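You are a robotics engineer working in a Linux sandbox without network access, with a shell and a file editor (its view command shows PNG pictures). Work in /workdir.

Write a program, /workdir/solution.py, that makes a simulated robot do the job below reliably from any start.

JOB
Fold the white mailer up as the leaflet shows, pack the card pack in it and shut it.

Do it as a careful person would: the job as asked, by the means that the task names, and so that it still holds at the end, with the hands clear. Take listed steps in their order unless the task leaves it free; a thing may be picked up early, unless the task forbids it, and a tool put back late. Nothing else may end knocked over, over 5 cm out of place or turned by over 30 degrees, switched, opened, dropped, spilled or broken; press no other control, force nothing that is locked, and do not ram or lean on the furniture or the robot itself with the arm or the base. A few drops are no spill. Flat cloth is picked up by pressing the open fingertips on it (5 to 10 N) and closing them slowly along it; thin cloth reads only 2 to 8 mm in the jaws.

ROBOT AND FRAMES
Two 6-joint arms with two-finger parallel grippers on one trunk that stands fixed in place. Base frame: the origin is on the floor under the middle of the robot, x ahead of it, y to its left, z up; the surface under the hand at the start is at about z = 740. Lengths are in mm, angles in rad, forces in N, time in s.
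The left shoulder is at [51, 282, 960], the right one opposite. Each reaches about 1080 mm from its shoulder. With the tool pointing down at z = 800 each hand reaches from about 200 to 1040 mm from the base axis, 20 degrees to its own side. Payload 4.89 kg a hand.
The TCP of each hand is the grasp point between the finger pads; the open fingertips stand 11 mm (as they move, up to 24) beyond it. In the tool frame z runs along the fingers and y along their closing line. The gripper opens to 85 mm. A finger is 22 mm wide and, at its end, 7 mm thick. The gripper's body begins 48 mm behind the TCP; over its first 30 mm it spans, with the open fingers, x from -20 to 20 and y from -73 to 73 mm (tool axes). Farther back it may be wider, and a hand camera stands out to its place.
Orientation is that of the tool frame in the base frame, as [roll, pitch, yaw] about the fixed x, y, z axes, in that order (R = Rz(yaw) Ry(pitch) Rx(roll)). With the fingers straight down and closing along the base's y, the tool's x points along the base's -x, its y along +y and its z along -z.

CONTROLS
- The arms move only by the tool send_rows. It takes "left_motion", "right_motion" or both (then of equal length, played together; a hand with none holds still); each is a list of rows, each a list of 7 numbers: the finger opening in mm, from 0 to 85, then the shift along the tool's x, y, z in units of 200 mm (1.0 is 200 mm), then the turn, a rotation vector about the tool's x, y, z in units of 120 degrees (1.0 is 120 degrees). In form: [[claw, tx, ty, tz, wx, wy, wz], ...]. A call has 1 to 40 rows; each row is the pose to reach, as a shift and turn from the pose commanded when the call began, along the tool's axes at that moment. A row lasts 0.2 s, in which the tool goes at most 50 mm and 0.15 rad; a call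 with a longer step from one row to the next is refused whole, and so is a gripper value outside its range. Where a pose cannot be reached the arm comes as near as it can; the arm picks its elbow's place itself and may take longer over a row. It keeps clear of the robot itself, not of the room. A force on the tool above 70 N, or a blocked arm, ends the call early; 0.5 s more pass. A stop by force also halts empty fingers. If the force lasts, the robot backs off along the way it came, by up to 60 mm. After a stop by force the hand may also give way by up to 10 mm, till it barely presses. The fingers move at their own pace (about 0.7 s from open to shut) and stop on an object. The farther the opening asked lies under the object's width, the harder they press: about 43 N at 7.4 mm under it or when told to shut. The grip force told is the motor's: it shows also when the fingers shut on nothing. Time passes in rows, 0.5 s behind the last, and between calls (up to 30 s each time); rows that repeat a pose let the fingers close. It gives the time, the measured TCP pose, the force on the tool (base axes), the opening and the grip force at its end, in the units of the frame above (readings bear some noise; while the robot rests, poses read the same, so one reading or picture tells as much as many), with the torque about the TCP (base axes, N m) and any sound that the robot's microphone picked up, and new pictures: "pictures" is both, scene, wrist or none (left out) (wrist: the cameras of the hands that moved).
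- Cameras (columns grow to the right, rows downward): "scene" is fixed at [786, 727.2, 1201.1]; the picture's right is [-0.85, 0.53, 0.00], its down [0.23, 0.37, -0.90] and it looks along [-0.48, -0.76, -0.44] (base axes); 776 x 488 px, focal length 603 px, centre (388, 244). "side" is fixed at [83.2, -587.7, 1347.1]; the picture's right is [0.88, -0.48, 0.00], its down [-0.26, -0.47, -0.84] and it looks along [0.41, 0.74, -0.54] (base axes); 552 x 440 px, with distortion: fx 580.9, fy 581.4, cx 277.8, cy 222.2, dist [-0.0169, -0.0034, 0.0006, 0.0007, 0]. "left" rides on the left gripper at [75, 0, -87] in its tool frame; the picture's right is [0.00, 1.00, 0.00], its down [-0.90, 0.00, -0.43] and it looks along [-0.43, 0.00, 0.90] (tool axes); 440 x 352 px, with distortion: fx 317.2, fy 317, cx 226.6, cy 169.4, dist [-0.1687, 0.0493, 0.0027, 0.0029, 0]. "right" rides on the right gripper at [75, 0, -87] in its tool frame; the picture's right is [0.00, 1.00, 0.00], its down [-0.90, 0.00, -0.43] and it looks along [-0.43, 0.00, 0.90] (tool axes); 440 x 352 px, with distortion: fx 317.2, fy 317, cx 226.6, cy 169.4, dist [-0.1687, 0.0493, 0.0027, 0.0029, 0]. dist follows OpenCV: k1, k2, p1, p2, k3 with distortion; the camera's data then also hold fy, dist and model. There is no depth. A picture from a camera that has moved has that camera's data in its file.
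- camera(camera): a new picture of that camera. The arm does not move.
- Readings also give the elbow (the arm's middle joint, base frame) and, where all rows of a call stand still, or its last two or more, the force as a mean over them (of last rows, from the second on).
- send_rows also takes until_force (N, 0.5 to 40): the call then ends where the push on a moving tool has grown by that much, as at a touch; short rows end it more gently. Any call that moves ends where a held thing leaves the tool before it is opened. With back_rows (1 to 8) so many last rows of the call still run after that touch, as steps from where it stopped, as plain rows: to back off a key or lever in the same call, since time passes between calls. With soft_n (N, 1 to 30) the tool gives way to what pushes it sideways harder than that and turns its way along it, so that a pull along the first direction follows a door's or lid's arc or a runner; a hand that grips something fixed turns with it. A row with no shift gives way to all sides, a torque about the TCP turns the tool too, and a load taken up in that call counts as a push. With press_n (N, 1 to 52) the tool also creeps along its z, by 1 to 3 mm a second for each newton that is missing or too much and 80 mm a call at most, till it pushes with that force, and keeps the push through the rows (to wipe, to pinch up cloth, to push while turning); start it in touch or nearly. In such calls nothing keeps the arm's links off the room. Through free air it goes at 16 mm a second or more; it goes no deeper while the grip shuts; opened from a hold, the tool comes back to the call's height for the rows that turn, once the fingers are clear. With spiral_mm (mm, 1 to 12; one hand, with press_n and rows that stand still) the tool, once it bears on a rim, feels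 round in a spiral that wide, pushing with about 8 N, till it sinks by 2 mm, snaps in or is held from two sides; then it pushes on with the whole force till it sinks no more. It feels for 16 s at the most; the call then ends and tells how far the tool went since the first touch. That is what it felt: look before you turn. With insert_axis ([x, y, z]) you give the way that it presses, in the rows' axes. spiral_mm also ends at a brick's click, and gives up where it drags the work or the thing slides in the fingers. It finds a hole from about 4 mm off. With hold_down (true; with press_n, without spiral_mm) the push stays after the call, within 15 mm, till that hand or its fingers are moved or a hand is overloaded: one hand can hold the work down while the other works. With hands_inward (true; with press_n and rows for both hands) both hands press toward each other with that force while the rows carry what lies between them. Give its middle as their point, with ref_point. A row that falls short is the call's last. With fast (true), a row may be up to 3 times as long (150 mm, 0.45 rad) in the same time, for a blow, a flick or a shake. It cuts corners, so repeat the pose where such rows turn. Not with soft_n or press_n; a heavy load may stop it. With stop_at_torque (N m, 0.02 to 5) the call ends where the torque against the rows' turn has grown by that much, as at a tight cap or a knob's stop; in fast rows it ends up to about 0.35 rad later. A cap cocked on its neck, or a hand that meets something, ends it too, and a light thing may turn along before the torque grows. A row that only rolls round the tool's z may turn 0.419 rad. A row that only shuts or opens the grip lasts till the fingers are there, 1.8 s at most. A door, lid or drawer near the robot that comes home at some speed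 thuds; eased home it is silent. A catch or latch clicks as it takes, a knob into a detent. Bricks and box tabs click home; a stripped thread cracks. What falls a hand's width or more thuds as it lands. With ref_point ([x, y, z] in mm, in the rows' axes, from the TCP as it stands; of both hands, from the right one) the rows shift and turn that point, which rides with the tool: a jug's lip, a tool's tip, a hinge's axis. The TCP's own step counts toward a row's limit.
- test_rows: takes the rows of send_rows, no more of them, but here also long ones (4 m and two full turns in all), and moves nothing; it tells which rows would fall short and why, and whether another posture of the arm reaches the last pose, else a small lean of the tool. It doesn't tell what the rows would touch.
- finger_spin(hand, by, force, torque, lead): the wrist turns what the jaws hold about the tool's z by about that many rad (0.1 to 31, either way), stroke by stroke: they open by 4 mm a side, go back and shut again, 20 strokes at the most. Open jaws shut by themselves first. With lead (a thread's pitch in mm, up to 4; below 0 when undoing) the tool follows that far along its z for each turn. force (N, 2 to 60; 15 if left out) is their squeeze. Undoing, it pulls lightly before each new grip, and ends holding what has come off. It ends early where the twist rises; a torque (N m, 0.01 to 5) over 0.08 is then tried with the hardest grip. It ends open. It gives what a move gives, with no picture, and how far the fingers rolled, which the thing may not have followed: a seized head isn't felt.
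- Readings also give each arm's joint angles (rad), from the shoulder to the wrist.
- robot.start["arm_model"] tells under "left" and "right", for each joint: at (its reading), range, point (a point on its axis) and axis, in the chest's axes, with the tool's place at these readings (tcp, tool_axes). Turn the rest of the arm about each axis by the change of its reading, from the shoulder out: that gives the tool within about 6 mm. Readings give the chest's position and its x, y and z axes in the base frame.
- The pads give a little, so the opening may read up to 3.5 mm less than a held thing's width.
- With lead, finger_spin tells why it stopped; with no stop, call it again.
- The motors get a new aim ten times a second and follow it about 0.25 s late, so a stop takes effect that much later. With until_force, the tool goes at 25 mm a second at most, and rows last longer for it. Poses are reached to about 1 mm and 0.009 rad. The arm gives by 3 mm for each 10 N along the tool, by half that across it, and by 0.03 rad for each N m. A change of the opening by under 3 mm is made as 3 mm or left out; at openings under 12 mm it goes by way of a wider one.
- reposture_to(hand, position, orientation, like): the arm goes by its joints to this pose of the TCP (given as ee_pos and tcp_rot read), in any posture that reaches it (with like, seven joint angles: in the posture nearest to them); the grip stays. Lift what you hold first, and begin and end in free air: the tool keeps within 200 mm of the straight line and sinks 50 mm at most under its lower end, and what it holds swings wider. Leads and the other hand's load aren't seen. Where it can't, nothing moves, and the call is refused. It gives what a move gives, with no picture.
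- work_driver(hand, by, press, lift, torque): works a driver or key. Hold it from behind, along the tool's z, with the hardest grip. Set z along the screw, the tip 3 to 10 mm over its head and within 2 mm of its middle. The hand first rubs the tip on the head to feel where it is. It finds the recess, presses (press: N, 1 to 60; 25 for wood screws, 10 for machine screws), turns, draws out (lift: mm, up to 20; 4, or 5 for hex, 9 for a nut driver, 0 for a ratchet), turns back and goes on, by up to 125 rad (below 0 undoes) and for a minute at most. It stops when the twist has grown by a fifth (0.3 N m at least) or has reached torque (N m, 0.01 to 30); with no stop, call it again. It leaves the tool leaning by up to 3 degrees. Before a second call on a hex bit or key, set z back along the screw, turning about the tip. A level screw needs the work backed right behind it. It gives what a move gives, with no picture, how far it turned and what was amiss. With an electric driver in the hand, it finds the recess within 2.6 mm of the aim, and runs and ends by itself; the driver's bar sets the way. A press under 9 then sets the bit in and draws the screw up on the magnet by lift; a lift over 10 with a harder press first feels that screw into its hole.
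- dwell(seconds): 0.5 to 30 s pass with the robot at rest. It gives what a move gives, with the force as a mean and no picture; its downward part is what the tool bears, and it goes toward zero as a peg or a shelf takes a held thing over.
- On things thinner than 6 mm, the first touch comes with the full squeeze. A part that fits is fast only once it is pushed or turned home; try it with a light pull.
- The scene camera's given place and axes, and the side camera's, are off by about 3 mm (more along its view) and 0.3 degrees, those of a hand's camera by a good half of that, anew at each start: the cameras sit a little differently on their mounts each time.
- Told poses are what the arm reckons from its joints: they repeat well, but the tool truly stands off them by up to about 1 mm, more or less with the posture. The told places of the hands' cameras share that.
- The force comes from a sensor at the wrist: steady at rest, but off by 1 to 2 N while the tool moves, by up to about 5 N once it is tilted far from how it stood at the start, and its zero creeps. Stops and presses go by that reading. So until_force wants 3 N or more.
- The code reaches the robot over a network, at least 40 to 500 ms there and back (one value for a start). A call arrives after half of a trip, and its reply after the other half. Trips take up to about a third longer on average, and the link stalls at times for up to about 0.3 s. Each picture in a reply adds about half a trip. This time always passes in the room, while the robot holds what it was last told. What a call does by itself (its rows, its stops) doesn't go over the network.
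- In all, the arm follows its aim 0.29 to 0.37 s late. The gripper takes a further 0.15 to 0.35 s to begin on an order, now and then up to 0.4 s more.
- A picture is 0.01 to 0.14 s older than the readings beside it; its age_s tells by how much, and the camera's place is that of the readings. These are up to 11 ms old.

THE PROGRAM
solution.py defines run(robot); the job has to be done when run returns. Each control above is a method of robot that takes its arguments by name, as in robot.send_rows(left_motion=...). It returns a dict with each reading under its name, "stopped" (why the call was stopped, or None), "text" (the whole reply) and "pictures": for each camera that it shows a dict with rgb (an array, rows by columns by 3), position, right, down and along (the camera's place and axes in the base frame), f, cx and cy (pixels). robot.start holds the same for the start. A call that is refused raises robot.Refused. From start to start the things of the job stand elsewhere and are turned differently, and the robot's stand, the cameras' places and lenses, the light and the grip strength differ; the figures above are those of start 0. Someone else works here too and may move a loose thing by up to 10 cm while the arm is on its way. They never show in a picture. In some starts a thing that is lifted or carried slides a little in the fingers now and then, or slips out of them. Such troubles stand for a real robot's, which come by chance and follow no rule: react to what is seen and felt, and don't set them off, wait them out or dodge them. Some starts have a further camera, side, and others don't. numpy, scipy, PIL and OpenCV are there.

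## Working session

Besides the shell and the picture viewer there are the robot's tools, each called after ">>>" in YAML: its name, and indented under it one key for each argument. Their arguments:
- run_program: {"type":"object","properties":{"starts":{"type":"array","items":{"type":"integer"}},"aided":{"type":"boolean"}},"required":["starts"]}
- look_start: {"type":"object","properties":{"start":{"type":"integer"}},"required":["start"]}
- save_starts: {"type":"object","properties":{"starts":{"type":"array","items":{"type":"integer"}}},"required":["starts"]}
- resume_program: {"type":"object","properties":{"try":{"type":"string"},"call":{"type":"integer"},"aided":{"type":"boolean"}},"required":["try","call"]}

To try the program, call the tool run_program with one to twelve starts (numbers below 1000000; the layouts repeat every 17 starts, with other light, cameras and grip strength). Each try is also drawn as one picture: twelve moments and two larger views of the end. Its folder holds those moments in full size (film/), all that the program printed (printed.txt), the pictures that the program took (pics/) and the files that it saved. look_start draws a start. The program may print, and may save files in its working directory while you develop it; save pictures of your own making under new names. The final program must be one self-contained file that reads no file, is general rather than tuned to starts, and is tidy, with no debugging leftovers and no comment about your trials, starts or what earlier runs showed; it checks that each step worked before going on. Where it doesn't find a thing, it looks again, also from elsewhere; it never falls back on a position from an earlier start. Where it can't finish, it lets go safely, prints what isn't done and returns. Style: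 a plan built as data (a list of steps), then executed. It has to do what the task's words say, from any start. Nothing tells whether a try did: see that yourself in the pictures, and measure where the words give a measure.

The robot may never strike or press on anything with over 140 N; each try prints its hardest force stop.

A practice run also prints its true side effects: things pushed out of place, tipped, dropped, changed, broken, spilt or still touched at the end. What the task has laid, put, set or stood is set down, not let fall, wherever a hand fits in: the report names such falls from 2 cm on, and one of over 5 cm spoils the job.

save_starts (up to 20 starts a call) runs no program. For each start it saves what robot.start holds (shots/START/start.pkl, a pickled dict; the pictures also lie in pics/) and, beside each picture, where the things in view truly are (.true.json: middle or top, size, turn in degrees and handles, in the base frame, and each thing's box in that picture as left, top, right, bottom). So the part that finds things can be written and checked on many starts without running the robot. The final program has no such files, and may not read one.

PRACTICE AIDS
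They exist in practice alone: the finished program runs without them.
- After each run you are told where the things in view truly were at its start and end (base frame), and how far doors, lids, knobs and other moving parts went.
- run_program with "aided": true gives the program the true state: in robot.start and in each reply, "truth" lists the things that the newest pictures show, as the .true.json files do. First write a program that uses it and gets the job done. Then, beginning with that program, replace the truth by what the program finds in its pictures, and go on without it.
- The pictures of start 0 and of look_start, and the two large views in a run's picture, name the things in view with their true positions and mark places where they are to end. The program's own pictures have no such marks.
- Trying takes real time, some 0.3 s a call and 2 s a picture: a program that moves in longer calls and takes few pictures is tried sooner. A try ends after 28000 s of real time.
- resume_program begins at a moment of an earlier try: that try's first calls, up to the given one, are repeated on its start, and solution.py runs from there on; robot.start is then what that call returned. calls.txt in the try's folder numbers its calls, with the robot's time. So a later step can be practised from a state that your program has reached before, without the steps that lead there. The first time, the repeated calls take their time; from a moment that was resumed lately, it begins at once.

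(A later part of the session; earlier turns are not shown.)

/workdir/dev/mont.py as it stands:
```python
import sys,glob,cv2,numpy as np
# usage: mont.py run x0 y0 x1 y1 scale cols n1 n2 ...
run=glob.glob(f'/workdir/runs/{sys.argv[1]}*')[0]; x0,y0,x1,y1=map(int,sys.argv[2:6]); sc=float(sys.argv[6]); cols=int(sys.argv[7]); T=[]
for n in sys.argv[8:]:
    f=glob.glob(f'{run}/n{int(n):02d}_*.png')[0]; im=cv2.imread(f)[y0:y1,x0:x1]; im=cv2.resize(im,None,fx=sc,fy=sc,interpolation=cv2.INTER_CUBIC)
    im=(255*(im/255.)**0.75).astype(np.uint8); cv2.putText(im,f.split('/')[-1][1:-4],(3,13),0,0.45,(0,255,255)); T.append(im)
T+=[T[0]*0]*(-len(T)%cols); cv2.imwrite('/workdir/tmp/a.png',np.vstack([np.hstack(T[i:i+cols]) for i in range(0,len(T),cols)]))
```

>>> resume_program:
  try: "019_start13"
  call: 80
  aided: true

```text
start 13: the program ran to its end; ended at 359 s after 76 calls; force stops 0; side effects: none; picture: runs/032_start13/film.png
truly, at the start (base frame, mm): white mailer middle [439.0, 173.0, 741.0], turned -93.0 degrees; card pack middle [502.0, -143.0, 752.0], turned -71.0 degrees; white mailer inside top [443.0, 173.0, 742.0], turned -93.0 degrees; white mailer right lid wing middle [584.0, 71.0, 741.0], turned to 0.0 degrees (shut 90.0, open 0.0); white mailer right back ear middle [506.0, 64.0, 741.0], turned to 0.0 degrees (shut 90.0, open 0.0); white mailer right inner wall middle [431.0, 13.0, 741.0], turned to 0.0 degrees (shut 90.0, open 0.0); white mailer left inner wall middle [447.0, 333.0, 741.0], turned to 0.0 degrees (shut 90.0, open 0.0); white mailer right wall top middle [432.0, 38.0, 741.0], turned to -0.0 degrees (shut 90.0, open 0.0); white mailer left wall top middle [446.0, 308.0, 741.0], turned to -0.0 degrees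 (shut 90.0, open 0.0); white mailer left back ear middle [517.0, 274.0, 741.0], turned to 0.0 degrees (shut 90.0, open 0.0); white mailer right outer wall middle [433.0, 64.0, 741.0], turned to -0.0 degrees (shut 90.0, open 0.0); mailer leaflet middle [818.0, 147.0, 873.0], turned -109.0 degrees; white mailer tuck flap middle [657.0, 162.0, 741.0], turned to -0.0 degrees (shut 90.0, open 0.0); white mailer left outer wall middle [444.0, 282.0, 741.0], turned to -0.0 degrees (shut 90.0, open 0.0); white mailer lid middle [586.0, 166.0, 741.0], turned to -0.0 degrees (shut 90.0, open 0.0); white mailer left lid wing middle [593.0, 260.0, 741.0], turned to 0.0 degrees (shut 90.0, open 0.0)
truly, at the end (base frame, mm): white mailer middle [428.0, 126.0, 741.0], turned -91.0 degrees; card pack middle [502.0, -143.0, 752.0], turned -71.0 degrees; white mailer inside top [432.0, 126.0, 742.0], turned -91.0 degrees; white mailer right inner wall middle [425.0, -3.0, 800.0], turned to 26.7 degrees (shut 90.0, open 0.0); white mailer right lid wing middle [491.0, 30.0, 839.0], turned to 0.1 degrees (shut 90.0, open 0.0); white mailer left lid wing middle [495.0, 220.0, 839.0], turned to 0.4 degrees (shut 90.0, open 0.0); white mailer left inner wall middle [430.0, 231.0, 790.0], turned to 67.8 degrees (shut 90.0, open 0.0); white mailer right wall top middle [426.0, 6.0, 777.0], turned to -0.8 degrees (shut 90.0, open 0.0); white mailer left wall top middle [430.0, 248.0, 774.0], turned to 35.1 degrees (shut 90.0, open 0.0); white mailer right outer wall middle [426.0, 24.0, 758.0], turned to 46.1 degrees (shut 90.0, open 0.0); white mailer left outer wall middle [430.0, 230.0, 756.0], turned to 40.5 degrees (shut 90.0, open 0.0); white mailer right front ear middle [396.0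, 42.0, 763.0], turned to 85.6 degrees (shut 90.0, open 0.0); white mailer left front ear middle [400.0, 212.0, 763.0], turned to 84.8 degrees (shut 90.0, open 0.0); white mailer right back ear middle [459.0, 39.0, 766.0], turned to 81.9 degrees (shut 90.0, open 0.0); white mailer left back ear middle [462.0, 212.0, 766.0], turned to 81.5 degrees (shut 90.0, open 0.0); white mailer tuck flap middle [503.0, 125.0, 906.0], turned to 0.4 degrees (shut 90.0, open 0.0)
truly, parts that move: white mailer right lid wing turns from 90 (shut) to 0 (open) degrees: 0 at the start, 0 to 0.2 on the way, 0.1 at the end; white mailer right back ear turns from 90 (shut) to 0 (open) degrees: 0 at the start, 0 to 90.2 on the way, 81.9 at the end; white mailer right inner wall turns from 90 (shut) to 0 (open) degrees: 0 at the start, 0 to 90.1 on the way, 26.7 at the end; white mailer left inner wall turns from 90 (shut) to 0 (open) degrees: 0 at the start, 0 to 115.9 on the way, 67.8 at the end; white mailer right wall top turns from 90 (shut) to 0 (open) degrees: -0 at the start, -5.7 to 13.6 on the way, -0.8 at the end; white mailer left wall top turns from 90 (shut) to 0 (open) degrees: -0 at the start, -0 to 65.9 on the way, 35.1 at the end; white mailer left back ear turns from 90 (shut) to 0 (open) degrees: 0 at the start, 0 to 91 on the way, 81.5 at the end; white mailer right outer wall turns from 90 (shut) to 0 (open) degrees: -0 at the start, -0 to 90.5 on the way, 46.1 at the end
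fe=85 lbe=81 rbe=82 F [0 0 0] [ 3 -2  0] w 2 0
[6 up] t=261 [443.0, 174.0, 741.0] -1.0 F=89 B=82 lfe=84 rfe=89 lbe=81 rbe=89 rO=87 rT=-3 rI=3 F [0 2 1] [ 5 -4  4] w 2 49
[7 rolled] t=267 [443.0, 174.0, 741.0] -2.0 F=89 B=82 lfe=84 rfe=89 lbe=81 rbe=88 rO=80 rT=4 rI=59 F [-1  1  0] [ 0 -2  6] w 2 38
[8 squeezed] t=268 [443.0, 174.0, 741.0] -2.0 F=89 B=82 lfe=84 rfe=89 lbe=81 rbe=87 rO=78 rT=6 rI=60 F [0 2 1] [ 0 -3  9] w 2 38
[9 stroked] t=272 [443.0, 174.0, 741.0] -1.0 F=89 B=82 lfe=84 rfe=88 lbe=81 rbe=86 rO=74 rI=90 F [0 2 1] [-1 -5 10] w 2 48
[10 touch] t=285 [444.0, 177.0, 742.0] -1.0 F=89 B=81 lfe=84 rfe=87 lbe=81 rbe=82 rO=57 rT=12 rI=59 F [1 4 2] [-2 -9 13] w 2 12 stopped in row 2 (right hand): the held thing left the tool; the commanded pose is now the measured onet: 281.6
[11 pressed] t=286 [444.0, 177.0, 742.0] 0.0 F=89 B=81 lfe=84 rfe=87 lbe=81 rbe=82 rO=57 rT=14 rI=58 F [1 5 2] [ -3 -13  19] w 2 12
[12 roll_side] t=296 [428.0, 126.0, 741.0] -1.0 F=88 rfe=85 rbe=82 rO=46 rI=27 F [ 0 -1 -1] [ 0 -1  0] w 34 0 stopped in row 6 (right hand): the held thing left the tool; the commanded pose is now the measured onet: 296.4
[13 under] t=313 [428.0, 125.0, 751.0] -1.0 F=89 B=80 lfe=84 rfe=86 lbe=81 rbe=82 lO=8 rO=46 lT=4 lI=4 rI=27 F [1 1 0] [ 3 -1  2] w 0 2
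[14 raised] t=322 [428.0, 127.0, 741.0] -1.0 F=89 B=79 lfe=85 rfe=86 lbe=82 rbe=82 lO=43 rO=46 rI=27 F [0 0 0] [ 2 -1  1] w 0 2
[15 up] t=330 [428.0, 126.0, 741.0] -1.0 F=89 B=79 lfe=90 rfe=86 lbe=91 rbe=82 lO=91 rO=46 lT=33 lI=25 rI=27 F [0 1 2] [ 2 -3  1] w 48 2
[16 rolled] t=335 [429.0, 127.0, 748.0] -1.0 F=92 B=81 lfe=90 rfe=88 lbe=90 rbe=82 lO=90 rO=46 lT=66 lI=113 rI=27 F [ 1  3 -5] [ 2 -5  6] w 7 2
[17 squeezed] t=338 [429.0, 127.0, 747.0] -1.0 F=92 B=81 lfe=90 rfe=88 lbe=90 rbe=82 lO=90 rO=46 lT=64 lI=115 rI=27 F [ 0  0 -4] [ 3 -3  4] w 7 2
[18 stroked] t=341 [428.0, 126.0, 741.0] -1.0 F=89 B=82 lfe=90 rfe=86 lbe=90 rbe=82 lO=90 rO=46 lT=64 lI=116 rI=27 F [0 2 7] [ 3 -2  1] w 6 2
[19 touch] t=348 [428.0, 126.0, 741.0] -1.0 F=89 lfe=85 rfe=86 lbe=82 rbe=82 lO=34 rO=46 lT=41 lI=81 rI=27 F [ 1 -1  0] [ 1 -2  1] w 0 2
[20 pressed] t=350 [428.0, 126.0, 741.0] -1.0 F=89 lfe=85 rfe=86 lbe=82 rbe=82 lO=34 rO=46 lT=41 lI=82 rI=27 F [-1  0  7] [ 2 -2  1] w 0 2
[21 roll_side] t=358 [428.0, 126.0, 741.0] -1.0 lfe=85 rfe=86 lbe=82 rbe=82 lO=40 rO=46 lT=35 lI=68 rI=27 F [0 0 1] [ 0 -1  0] w 0 34 stopped in row 2 (left hand): the held thing left the tool; the commanded pose is now the measured onet: 352.3
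```

```bash
cd /workdir && head -6 runs/032_start13/printed.txt; python3 dev/mont.py 032 100 120 440 400 1.3 3 3 4 5 6 7 9
```

```text
[1 look] t=216 [446.0, 173.0, 741.0] -1.0 lfe=85 rfe=84 lbe=82 rbe=82 F [0 0 0] [0 1 0] w 0 34
[2 under] t=233 [444.0, 174.0, 751.0] -1.0 F=89 B=80 lfe=84 rfe=84 lbe=81 rbe=82 lO=7 rO=9 rT=4 rI=4 F [1 0 1] [ 4 -1  1] w 2 0
[3 raised] t=242 [445.0, 173.0, 741.0] -1.0 F=89 B=80 lfe=84 rfe=85 lbe=81 rbe=82 rO=43 F [0 1 1] [2 0 0] w 2 0
[4 nudged] t=251 [442.0, 173.0, 741.0] -2.0 F=89 B=92 lfe=84 rfe=86 lbe=81 rbe=88 rO=42 F [-1  1  0] [ 4 -2  1] w 2 0
[5 square] t=254 [443.0, 173.0, 741.0] -2.0 F=89 B=86 lfe=84 rfe=85 lbe=81 rbe=82 F [0 0 0] [ 3 -2  0] w 2 0
[6 up] t=261 [443.0, 174.0, 741.0] -1.0 F=89 B=82 lfe=84 rfe=89 lbe=81 rbe=89 rO=87 rT=-3 rI=3 F [0 2 1] [ 5 -4  4] w 2 49
```

View /workdir/tmp/a.png

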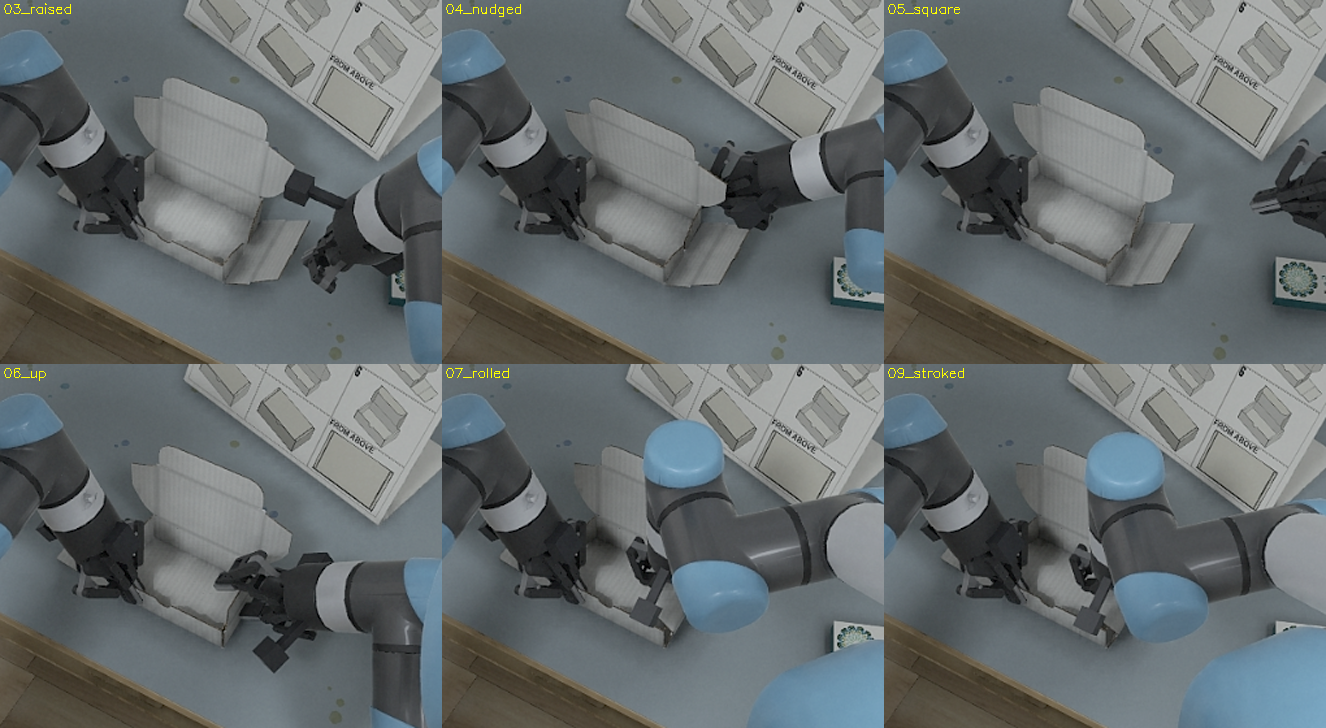

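```bash
cd /workdir; ls; ls dev; cat dev/p1_core.py
```

```text
__pycache__
dev
pics
runs
shots
solution.py
start0
tmp
aided.py
lib0.py
loc.py
mk.sh
mont.py
p1_core.py
p3_steps.py
sim.py
vis.py
"""Folds the white mailer, packs the card pack in it and shuts the lid.

Motions are written in the mailer's own frame: origin under the middle of its base, u towards the
lid, v to the left, z up from the table.  Lengths are in mm, angles in degrees, forces in N.
"""
import re

import cv2
import numpy as np
from scipy.spatial.transform import Rotation

U, V, Z = np.eye(3)
LEFT, RIGHT = 1, -1
HAND = {LEFT: "left", RIGHT: "right"}
TABLE = 740.0
HALF = 0.75


class Trouble(Exception):
    """A step did not go as planned."""


# ---------------------------------------------------------------- geometry

def vec(*parts):
    return np.array(parts, float)


def unit(a):
    return np.asarray(a, float) / np.linalg.norm(a)


def cos(deg):
    return np.cos(np.radians(deg))


def sin(deg):
    return np.sin(np.radians(deg))


def wrap(deg, period=360.0):
    return (deg + period / 2) % period - period / 2


def turn(axis, deg):
    return Rotation.from_rotvec(unit(axis) * np.radians(deg)).as_matrix()


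def span(first, last, step):
    """Evenly spaced values from first to last, at most step apart."""
    return np.linspace(first, last, max(2, int(np.ceil(abs(last - first) / step)) + 1))


def attitude(camera, towards=U, lean=0.0):
    """Tool axes: fingers down, camera on the given side, the wrist then leant towards a direction."""
    x = unit(camera)
    return turn(np.cross(Z, towards), lean) @ np.column_stack([x, np.cross(-Z, x), -Z])


def tip_length(opening):
    """How far the fingertips stand beyond the TCP."""
    return np.interp(opening, [0, 20, 40, 55, 70, 85], [24.2, 24.1, 22.7, 20.3, 16.6, 11.2])


TOE = np.array([(a * x, b * y, z) for x, y, z in ((8.5, 6.5, 0), (11, 6.5, -2.5), (9, 12.5, -6))
                for a in (1, -1) for b in (1, -1)])


def toe_on(point, normal, axes):
    """Where the tip of the shut fingers is when they touch a face with this normal at this point."""
    corners = TOE @ axes.T
    depth = -corners @ normal
    weight = np.exp((depth - depth.max()) / 1.5)
    contact = weight @ corners / weight.sum()
    return point - contact + normal * (depth.max() + contact @ normal)


class Site:
    """A frame that lies on the table."""

    def __init__(self, x, y, yaw):
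        self.origin, self.yaw, self.axes = vec(x, y, TABLE), yaw, turn(Z, yaw)

    def point(self, p):
        return self.origin + np.asarray(p, float) @ self.axes.T

    def local(self, p):
        return (np.asarray(p, float) - self.origin) @ self.axes

    def pose(self, tip, axes, opening=0.0):
        """The TCP pose and opening that put the point midway between the fingertips at tip."""
        axes = self.axes @ axes
        return self.point(tip) - axes[:, 2] * tip_length(opening), axes, opening


# ---------------------------------------------------------------- arms

class Arms:
    """Sends lists of poses to the hands and keeps track of what was commanded and read."""

    def __init__(self, robot):
        self.robot, self.reply = robot, robot.start
        self.aim = {s: (*self.measured(s), float(np.clip(self.width(s), 0, 85))) for s in HAND}
        self.heard = ""

    def measured(self, side):
        name = HAND[side]
        return vec(*self.reply[name + "_ee_pos"]), Rotation.from_euler("xyz", self.reply[name + "_tcp_rot"]).as_matrix()

    def width(self, side):
        return self.reply[HAND[side] + "_width"]

    def force(self, side):
        return vec(*self.reply[HAND[side] + "_contact_force"])

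    def tip(self, side):
        place, axes = self.measured(side)
        return place + axes[:, 2] * tip_length(self.width(side))

    def resync(self, side):
        self.aim[side] = (*self.measured(side), self.aim[side][2])

    def _steps(self, side, poses, step):
        place, axes, _ = self.aim[side]
        out = []
        for goal, goal_axes, opening in poses:
            swing = Rotation.from_matrix(axes.T @ goal_axes).as_rotvec()
            n = max(1, int(np.ceil(max(np.linalg.norm(goal - place) / step, np.linalg.norm(swing) / 0.14))))
            out += [(place + (goal - place) * i / n, axes @ Rotation.from_rotvec(swing * i / n).as_matrix(), opening)
                    for i in range(1, n + 1)]
            place, axes = goal, goal_axes
        return out

    def _rows(self, side, poses):
        place, axes, _ = self.aim[side]
        return [[float(opening), *(axes.T @ (p - place) / 200).tolist(),
                 *(Rotation.from_matrix(axes.T @ r).as_rotvec(degrees=True) / 120).tolist()] for p, r, opening in poses]

    def move(self, ways, step=40.0, **options):
        """Moves hands through poses, step mm a row.  True if a touch asked for by until_force ended it."""
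        paths = {s: self._steps(s, poses, step) for s, poses in ways.items()}
        count = max(map(len, paths.values()))
        paths = {s: path + path[-1:] * (count - len(path)) for s, path in paths.items()}
        for first in range(0, count, 40):
            part = {s: path[first:first + 40] for s, path in paths.items()}
            self.reply = self.robot.send_rows(**{HAND[s] + "_motion": self._rows(s, part[s]) for s in part}, **options)
            self.heard += self.reply["text"]
            self.aim.update({s: part[s][-1] for s in part})
            stopped = self.reply["stopped"]
            short = [s for s in part if HAND[s] + " hand out of reach" in self.reply["text"]]
            for s in part if stopped else short:
                self.resync(s)
            if stopped and "held thing left" in stopped:
                done = first + int(re.search(r"row (\d+)", stopped).group(1)) - 1
                return self.move({s: path[done:] for s, path in paths.items()}, step, **options)
            if stopped and "as much as was asked" in stopped:
                return True
            if stopped:
                raise Trouble("a move was stopped: " + stopped)
            if any(np.linalg.norm(self.aim[s][0] - part[s][-1][0]) > 4 for s in short):
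                raise Trouble("a pose is out of reach")
        return False

    def grip(self, side, opening):
        self.move({side: [(*self.aim[side][:2], opening)]})
        return self.width(side)

    def press(self, side, newtons):
        """Presses straight down and keeps the push up until this hand moves again."""
        _, axes, opening = self.aim[side]
        self.reply = self.robot.send_rows(**{HAND[side] + "_motion": [[float(opening)] + [0.0] * 6] * 8}, press_n=newtons,
                                          hold_down=True, insert_axis=(axes.T @ -Z).tolist())
        self.resync(side)
        if self.force(side)[2] < 0.6 * newtons:
            raise Trouble("the hand found nothing to hold down")

    def wait(self, seconds):
        self.reply = self.robot.dwell(seconds=seconds)
```

```bash
cd /workdir; cat dev/p3_steps.py; cat dev/aided.py; cat dev/mk.sh
```

```text
# ---------------------------------------------------------------- basic moves

UPRIGHT = attitude(-U)


def go(job, side, *poses, step=40.0, **options):
    """Moves one hand through poses (tip, axes[, opening]) given in the mailer's frame."""
    return job.arms.move({side: [job.site.pose(*pose) for pose in poses]}, step, **options)


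def now(job, side):
    """The commanded tip, axes and opening of a hand in the mailer's frame."""
    place, axes, opening = job.arms.aim[side]
    return job.site.local(place + axes[:, 2] * tip_length(opening)), job.site.axes.T @ axes, opening


def shift(job, side, by, step=40.0):
    tip, axes, opening = now(job, side)
    go(job, side, (tip + by, axes, opening), step=step)


def park(job, *sides):
    """Takes hands up and out to their own sides of the mailer."""
    ways = {}
    for side in sides:
        tip, axes, opening = now(job, side)
        way = [(vec(tip[0], tip[1], max(tip[2], 110)), axes, opening), (vec(-30, side * 230, 170), UPRIGHT, opening)]
        ways[side] = [job.site.pose(*pose) for pose in way]
    job.arms.move(ways)


def hold(job, side, at, axes, opening, newtons=35):
    """Pins the board to the table with two spread fingertips."""
    at = vec(*at, 0)
    go(job, side, (at + 110 * Z, axes, opening), (at + 12 * Z, axes, opening))
    job.arms.press(side, newtons)


def flap_point(hinge, out, angle, reach):
    """A point on the outer face of a flap that is folded up by angle, and that face's normal."""
    normal = out * sin(angle) - Z * cos(angle)
    return hinge + HALF * Z + reach * (out * cos(angle) + Z * sin(angle)) + HALF * normal, normal


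def touch_down(job, side, depth):
    """Lowers a hand gently until it bears on something, and gives the height of its tip there."""
    tip, axes, opening = now(job, side)
    if not go(job, side, (tip - depth * Z, axes, opening), step=2, until_force=4):
        raise Trouble("the hand touched nothing")
    return job.site.local(job.arms.tip(side))[2]


def lift_edge(job, side, hinge, out, length, axes, angle):
    """Raises a flap off the table: the side of the fingertip presses on its edge and carries it up."""
    start = hinge + out * (length + 14)
    go(job, side, (start + 110 * Z, axes), (start + 7 * Z, axes))
    floor = touch_down(job, side, 14) + 0.2

    def at(a, r):
        return hinge + out * (6.5 + r * cos(a)) + Z * (floor + r * sin(a)), axes
    radius = length - 2
    go(job, side, at(0, length + 7), at(0, radius), step=2)
    while (push := job.arms.force(side) @ job.site.axes @ out) < 6.3:
        radius -= np.clip((7.5 - push) / 1.7, 1, 3)
        if radius < length - 12:
            raise Trouble("the finger did not catch the edge")
        go(job, side, at(0, radius), step=2)
    go(job, side, *[at(a, radius) for a in span(0, angle, 4)], step=4)
    go(job, side, at(angle, length + 20), step=8)


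def swing(job, side, hinge, out, axes, first, last, seconds=0.0):
    """Folds a raised 47 mm wall from angle first to angle last with the toe of an upright finger."""
    def at(a, back=0.0):
        if a < 85:
            tip = hinge + out * (11 - 2.0 + 47 * cos(a)) + Z * max(1.0, 47 * sin(a) - 12)
        else:
            tip = toe_on(*flap_point(hinge, out, a, 35), axes)
        return tip + out * back, axes
    clear = hinge + out * (47 + 11 + 8)
    go(job, side, (clear + 70 * Z, axes), (clear + Z * at(first)[0][2], axes))
    go(job, side, *[at(a) for a in span(first, last, 5)], step=8)
    if seconds:
        job.arms.wait(seconds); job.note('over')
    go(job, side, *[at(a, 5) for a in span(last, 35, 8)], at(35, 18), step=20)


# ---------------------------------------------------------------- folding steps

def start_front(job):
    hold(job, LEFT, (15, 30), attitude(-V, V, 35), 50)
    hinge = vec(-51, -30, 0)
    lift_edge(job, RIGHT, hinge, -U, 47, attitude(-V), 40)
    swing(job, RIGHT, hinge, -U, UPRIGHT, 10, 112)
    park(job, LEFT, RIGHT)


def crease_back(job, angle=151):
    """Holds the lid down, swings the base over the back wall by the front wall and brings it back."""
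    towards = vec(cos(60), sin(60), 0)
    hold(job, LEFT, (182, 52), attitude(-towards, towards, 40), 0, 30)
    axes = attitude(-V, -V, 15)
    reach = 22.0

    def at(a, wall=None, opening=0.0):
        wall = wall or np.interp(a, [0, 25, angle], [70, 84, 130])
        point = vec(51 - 102 * cos(a), -25, HALF + 102 * sin(a)) + reach * vec(-cos(wall), 0, sin(wall))
        return point, turn(V, wall - 90) @ axes, opening
    tip, grip_axes, _ = at(0)
    go(job, RIGHT, (tip - 90 * grip_axes[:, 2], grip_axes, 50), (tip, grip_axes, 50))
    job.arms.grip(RIGHT, 0)
    shift(job, RIGHT, 3 * Z)
    reach = (touch_down(job, RIGHT, 16) - HALF) / sin(70); print('reach', reach)
    go(job, RIGHT, *[at(a) for a in span(0, angle, 5)], step=12)
    job.arms.wait(15); job.note('over')
    go(job, RIGHT, *[at(a) for a in span(angle, 84, 5)], step=12)
    shift(job, LEFT, vec(0, 10, 25))
    go(job, LEFT, (vec(130, 250, 120), now(job, LEFT)[1]))
    go(job, RIGHT, *[at(a, 102) for a in span(84, 5, 5)], at(1, 100), at(1, 68), step=12)
    let_go(job, RIGHT, 50)
    park(job, LEFT, RIGHT)


def crease_front(job, angle=150):
    hold(job, LEFT, (14, 122), attitude(-V, V, 45), 30)
    swing(job, RIGHT, vec(-51, -25, 0), -U, UPRIGHT, 20, angle, 12)
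    park(job, LEFT, RIGHT)


def hold_front(job, side):
    """Pinches the front wall near one end, which holds the tray and leaves its other side free."""
    axes = turn(V, -1) @ attitude(side * V, side * V, 22)
    tip = vec(-51.3, side * 42, 17.75)
    go(job, side, (tip - 100 * axes[:, 2], axes, 34), (tip, axes, 34))
    job.arms.grip(side, 0)
    shift(job, side, 2 * Z)
    touch_down(job, side, 12)


def let_go(job, side, opening=34):
    job.arms.grip(side, opening)
    shift(job, side, -70 * now(job, side)[1][:, 2])


def fold_ear(job, side, end, angle=158):
    """Sweeps the ear at one end (-1 front, 1 back) of a side in past square, so that it stays there."""
    axes = attitude(-U, side * V, 43)
    hinge = vec(end * 52.5, side * 83.4, 0)

    def at(a, back=0.0):
        normal = end * U * cos(a) + side * V * sin(a)
        reach = np.interp(a, [20, 80], [38, 32])
        tip = toe_on(hinge + reach * (side * V * cos(a) - end * U * sin(a)) + (HALF + back) * normal, normal, axes)
        return vec(tip[0], tip[1], 15), axes
    first = at(-18, 5)[0]
    go(job, side, (first + vec(0, side * 80, 70), axes), (first + vec(0, side * 20, 18), axes), (first, axes))
    go(job, side, *[at(a) for a in span(-18, angle, 8)], step=8); job.note('ear')
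    go(job, side, *[at(a, 3) for a in span(angle, 60, 10)], step=12)
    shift(job, side, vec(0, side * 80, 70))


def fold_ears(job, side):
    hold_front(job, -side)
    fold_ear(job, side, -1)
    fold_ear(job, side, 1)
    let_go(job, -side)
    park(job, LEFT, RIGHT)


def raise_side(job, side):
    """Tips the tray so that a finger gets under a side flap, and carries its edge up along a wide arc."""
    def at(a, radius):
        lean = np.interp(a, [30, 60], [35, 12])
        face = radius * vec(0, side * cos(a), sin(a)) + vec(-10, side * 85.8, 0)
        axes = attitude(-side * V, side * V, lean)
        return face - 11 * axes[:, 0] + 15 * axes[:, 2], axes
    tip, axes, _ = level = now(job, -side)
    pivot, roll = vec(0, -side * 86.5, 0), turn(side * U, 7)
    go(job, -side, (pivot + roll @ (tip - pivot), roll @ axes), step=4)
    first, lifted = at(17, 118), at(27, 96)
    go(job, side, (first[0] + 90 * Z, first[1]), first)
    go(job, side, at(17, 100), at(19, 96), at(23, 95), lifted, step=5); job.note('under')
    job.arms.move({-side: [job.site.pose(*level)], side: [job.site.pose(*at(29, 92))]}, step=3)
    go(job, side, *[at(a, np.interp(a, [29, 60, 92], [92, 88, 86])) for a in span(29, 92, 4)], step=7)
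    go(job, side, at(75, 88), at(55, 95), at(45, 125), step=15)


def square_back(job, side):
    """Nudges the back wall forward until its ears meet the base; otherwise they block the rolled wall."""
    axes = turn(V, 20) @ attitude(-U, side * V, 48)
    behind = vec(84, side * 66, 30)
    aside = behind + vec(10, side * 100, 40)
    shift(job, side, 40 * Z)
    go(job, side, (aside + vec(0, side * 20, 50), axes), (aside, axes), (behind, axes))
    if not go(job, side, (behind - 32 * U, axes), step=2, until_force=3.5):
        raise Trouble("the finger did not meet the back wall")
    job.note('nudged')
    go(job, side, (behind, axes), (aside, axes), (aside + vec(-20, side * 50, 40), axes))


def roll_side(job, side, first=False):
    """Stands the outer wall up with one finger while the other rolls the inner wall over and into its slot."""
    hold_front(job, -side)
    raise_side(job, side); job.note('raised')
    if first:
        square_back(job, side); job.note('square')

    def at(v, z, lean, opening):
        """The pose with the tip of the outer finger's pad at v, z."""
        tip = vec(-10, side * (v - opening / 2 * cos(lean)), z + opening / 2 * sin(lean))
        return tip, attitude(-U, side * V, lean), opening
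    go(job, side, at(200, 60, 50, 48), at(192, 26, 50, 48))
    go(job, side, at(170, 24, 50, 48), at(130, 30, 50, 48), at(100, 31, 50, 48), at(85.5, 32, 50, 48), step=7); job.note('up')
    go(job, side, at(85.5, 30, 38, 48), at(85.5, 27, 25, 45), at(85.5, 22, 12, 41), at(85.5, 14, 0, 36), at(85.5, 10, 0, 30),
       *[at(86, z, 0, opening) for opening, z in ((26, 12), (22, 14), (19, 16), (16, 18), (12, 21), (12, 23), (8, 25), (8, 27))],
       step=4); job.note('rolled')
    go(job, side, *[at(85.8, 25, 0, 5)] * 3, step=3); job.note('squeezed')
    go(job, side, at(85.8, 8, 0, 5), step=2); job.note('stroked')
    job.arms.grip(side, 30)
    shift(job, side, 70 * Z)
    go(job, side, (vec(0, side * 83, 56), UPRIGHT))
    touch_down(job, side, 14); job.note('touch')
    shift(job, side, -3 * Z, 2); job.note('pressed')
    shift(job, side, 50 * Z)
    let_go(job, -side)
    park(job, LEFT, RIGHT)


SHORT={'front wall':'F','back wall':'B','lid':'Lid','tuck flap':'T','left lid wing':'lW','right lid wing':'rW','left front ear':'lfe','right front ear':'rfe','left back ear':'lbe','right back ear':'rbe','left outer wall':'lO','right outer wall':'rO','left wall top':'lT','right wall top':'rT','left inner wall':'lI','right inner wall':'rI'}
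def truth(r):
    t=r.get('truth',[]); t=t if isinstance(t,list) else t['things']
    return {x['name'].replace('white mailer ',''):x for x in t}
class Job:
    def __init__(s,robot,cam='side'): s.robot=robot; s.arms=Arms(robot); s.angle={n:0 for n in SHORT.values()}; s.cam=cam; s.site=None; s.n=0
    def see(s,tag):
        r=s.robot.camera(camera=s.cam); T=truth(r); m=T.get('white mailer',{}); s.T=T; s.n+=1
        cv2.imwrite(f'n{s.n:02d}_{tag}.png',r['pictures'][s.cam]['rgb'][:,:,::-1])
        s.angle.update({SHORT[n]:T[n]['now'] for n in SHORT if n in T})
        import re as _re
        snd=[l for l in s.arms.heard.split('\n') if l.strip() and not _re.match(r'(t:|left_|right_|chest|left joints|right joints)',l)]; snd=[l[:150] for l in dict.fromkeys(snd) if 'as much as was asked' not in l]; s.arms.heard=''
        print(f"[{s.n} {tag}] t={s.arms.reply['t']:.0f}",m.get('centre'),m.get('yaw',0)+90,' '.join(f"{SHORT[n]}={T[n]['now']:.0f}" for n in SHORT if n in T and abs(T[n]['now'])>=1.5),'F',*[s.arms.force(h).round().astype(int) for h in HAND],'w',*[round(s.arms.width(h)) for h in HAND],*snd)
        return T
    def note(s,t): s.see(t)
    def look(s,tag='look'):
        T=s.see(tag); m=T['white mailer']; yaw=m['yaw']+90
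        if 'front wall' in T: a=T['front wall']['axis']; y2=np.degrees(np.arctan2(-a[0],a[1])); yaw=(yaw+y2)/2 if abs(wrap(y2-yaw))<2 else yaw
        s.site=Site(m['centre'][0],m['centre'][1],wrap(yaw))
def play(robot,steps,cam='side'):
    job=Job(robot,cam); job.look()
    for f,*a in steps:
        try: f(job,*a)
        except Trouble as e: print('TROUBLE',f.__name__,e); job.see('trouble'); return job
        job.look(f.__name__)
    return job
#!/bin/bash
# usage: mk.sh < run-part
cd /workdir; cat dev/p1_core.py dev/p3_steps.py dev/aided.py - > solution.py; python3 -m py_compile solution.py
```

```bash
cd /workdir; cat dev/loc.py; cat dev/vis.py; cat dev/mont.py
```

```text
import sys,time,pickle; sys.path.insert(0,'/workdir/dev')
import sim
for f in('p1_core','p3_steps'): exec(compile(open(f'/workdir/dev/{f}.py').read(),f,'exec'))
class Job:
    def __init__(s,robot,err=(0,0,0)): s.robot=robot; s.arms=Arms(robot); s.err=err; s.look()
    def note(s,t):
        if getattr(s,'verbose',0): s.robot.report(t)
    def look(s):
        st=s.robot.reply()['state']; s.site=Site(st['c'][0]+s.err[0],st['c'][1]+s.err[1],st['yaw']+s.err[2]); s.angle=st['ang']
def do(job,f,*a,save=None,trace=40):
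    job.look(); job.robot.film=[]; job.robot.trace=trace; job.robot.peak={}
    try: f(job,*a)
    except Trouble as e: print('TROUBLE',e)
    print('  peak',' '.join(f'{n}={p:.0f}' for n,p in job.robot.peak.items() if p>job.robot.ang(n)+8)); job.robot.report(f.__name__)
    if save: r=job.robot; r._f=None; pickle.dump(job,open(f'/workdir/tmp/{save}.pkl','wb'))
def load(n): return pickle.load(open(f'/workdir/tmp/{n}.pkl','rb'))
import numpy as np, cv2, json, glob
def load(path):
    c=json.load(open(path.replace('.png','.json')))
    c={k:(np.array(v,float) if isinstance(v,list) else v) for k,v in c.items()}
    c['rgb']=cv2.imread(path)[:,:,::-1].copy(); return c
def project(c,P):
    d=np.asarray(P,float)-c['position']
    z=d@c['along']; x=d@c['right']/z; y=d@c['down']/z
    if 'dist' in c:
        k1,k2,p1,p2,k3=c['dist']; r2=np.minimum(x*x+y*y,1.6); s=1+k1*r2+k2*r2**2+k3*r2**3
        x,y=x*s+2*p1*x*y+p2*(r2+2*x*x),y*s+p1*(r2+2*y*y)+2*p2*x*y
    return np.stack([c['f']*x+c['cx'],c.get('fy',c['f'])*y+c['cy']],-1)
import sys,glob,cv2,numpy as np
# usage: mont.py run x0 y0 x1 y1 scale cols n1 n2 ...
run=glob.glob(f'/workdir/runs/{sys.argv[1]}*')[0]; x0,y0,x1,y1=map(int,sys.argv[2:6]); sc=float(sys.argv[6]); cols=int(sys.argv[7]); T=[]
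for n in sys.argv[8:]:
    f=glob.glob(f'{run}/n{int(n):02d}_*.png')[0]; im=cv2.imread(f)[y0:y1,x0:x1]; im=cv2.resize(im,None,fx=sc,fy=sc,interpolation=cv2.INTER_CUBIC)
    im=(255*(im/255.)**0.75).astype(np.uint8); cv2.putText(im,f.split('/')[-1][1:-4],(3,13),0,0.45,(0,255,255)); T.append(im)
T+=[T[0]*0]*(-len(T)%cols); cv2.imwrite('/workdir/tmp/a.png',np.vstack([np.hstack(T[i:i+cols]) for i in range(0,len(T),cols)]))
```

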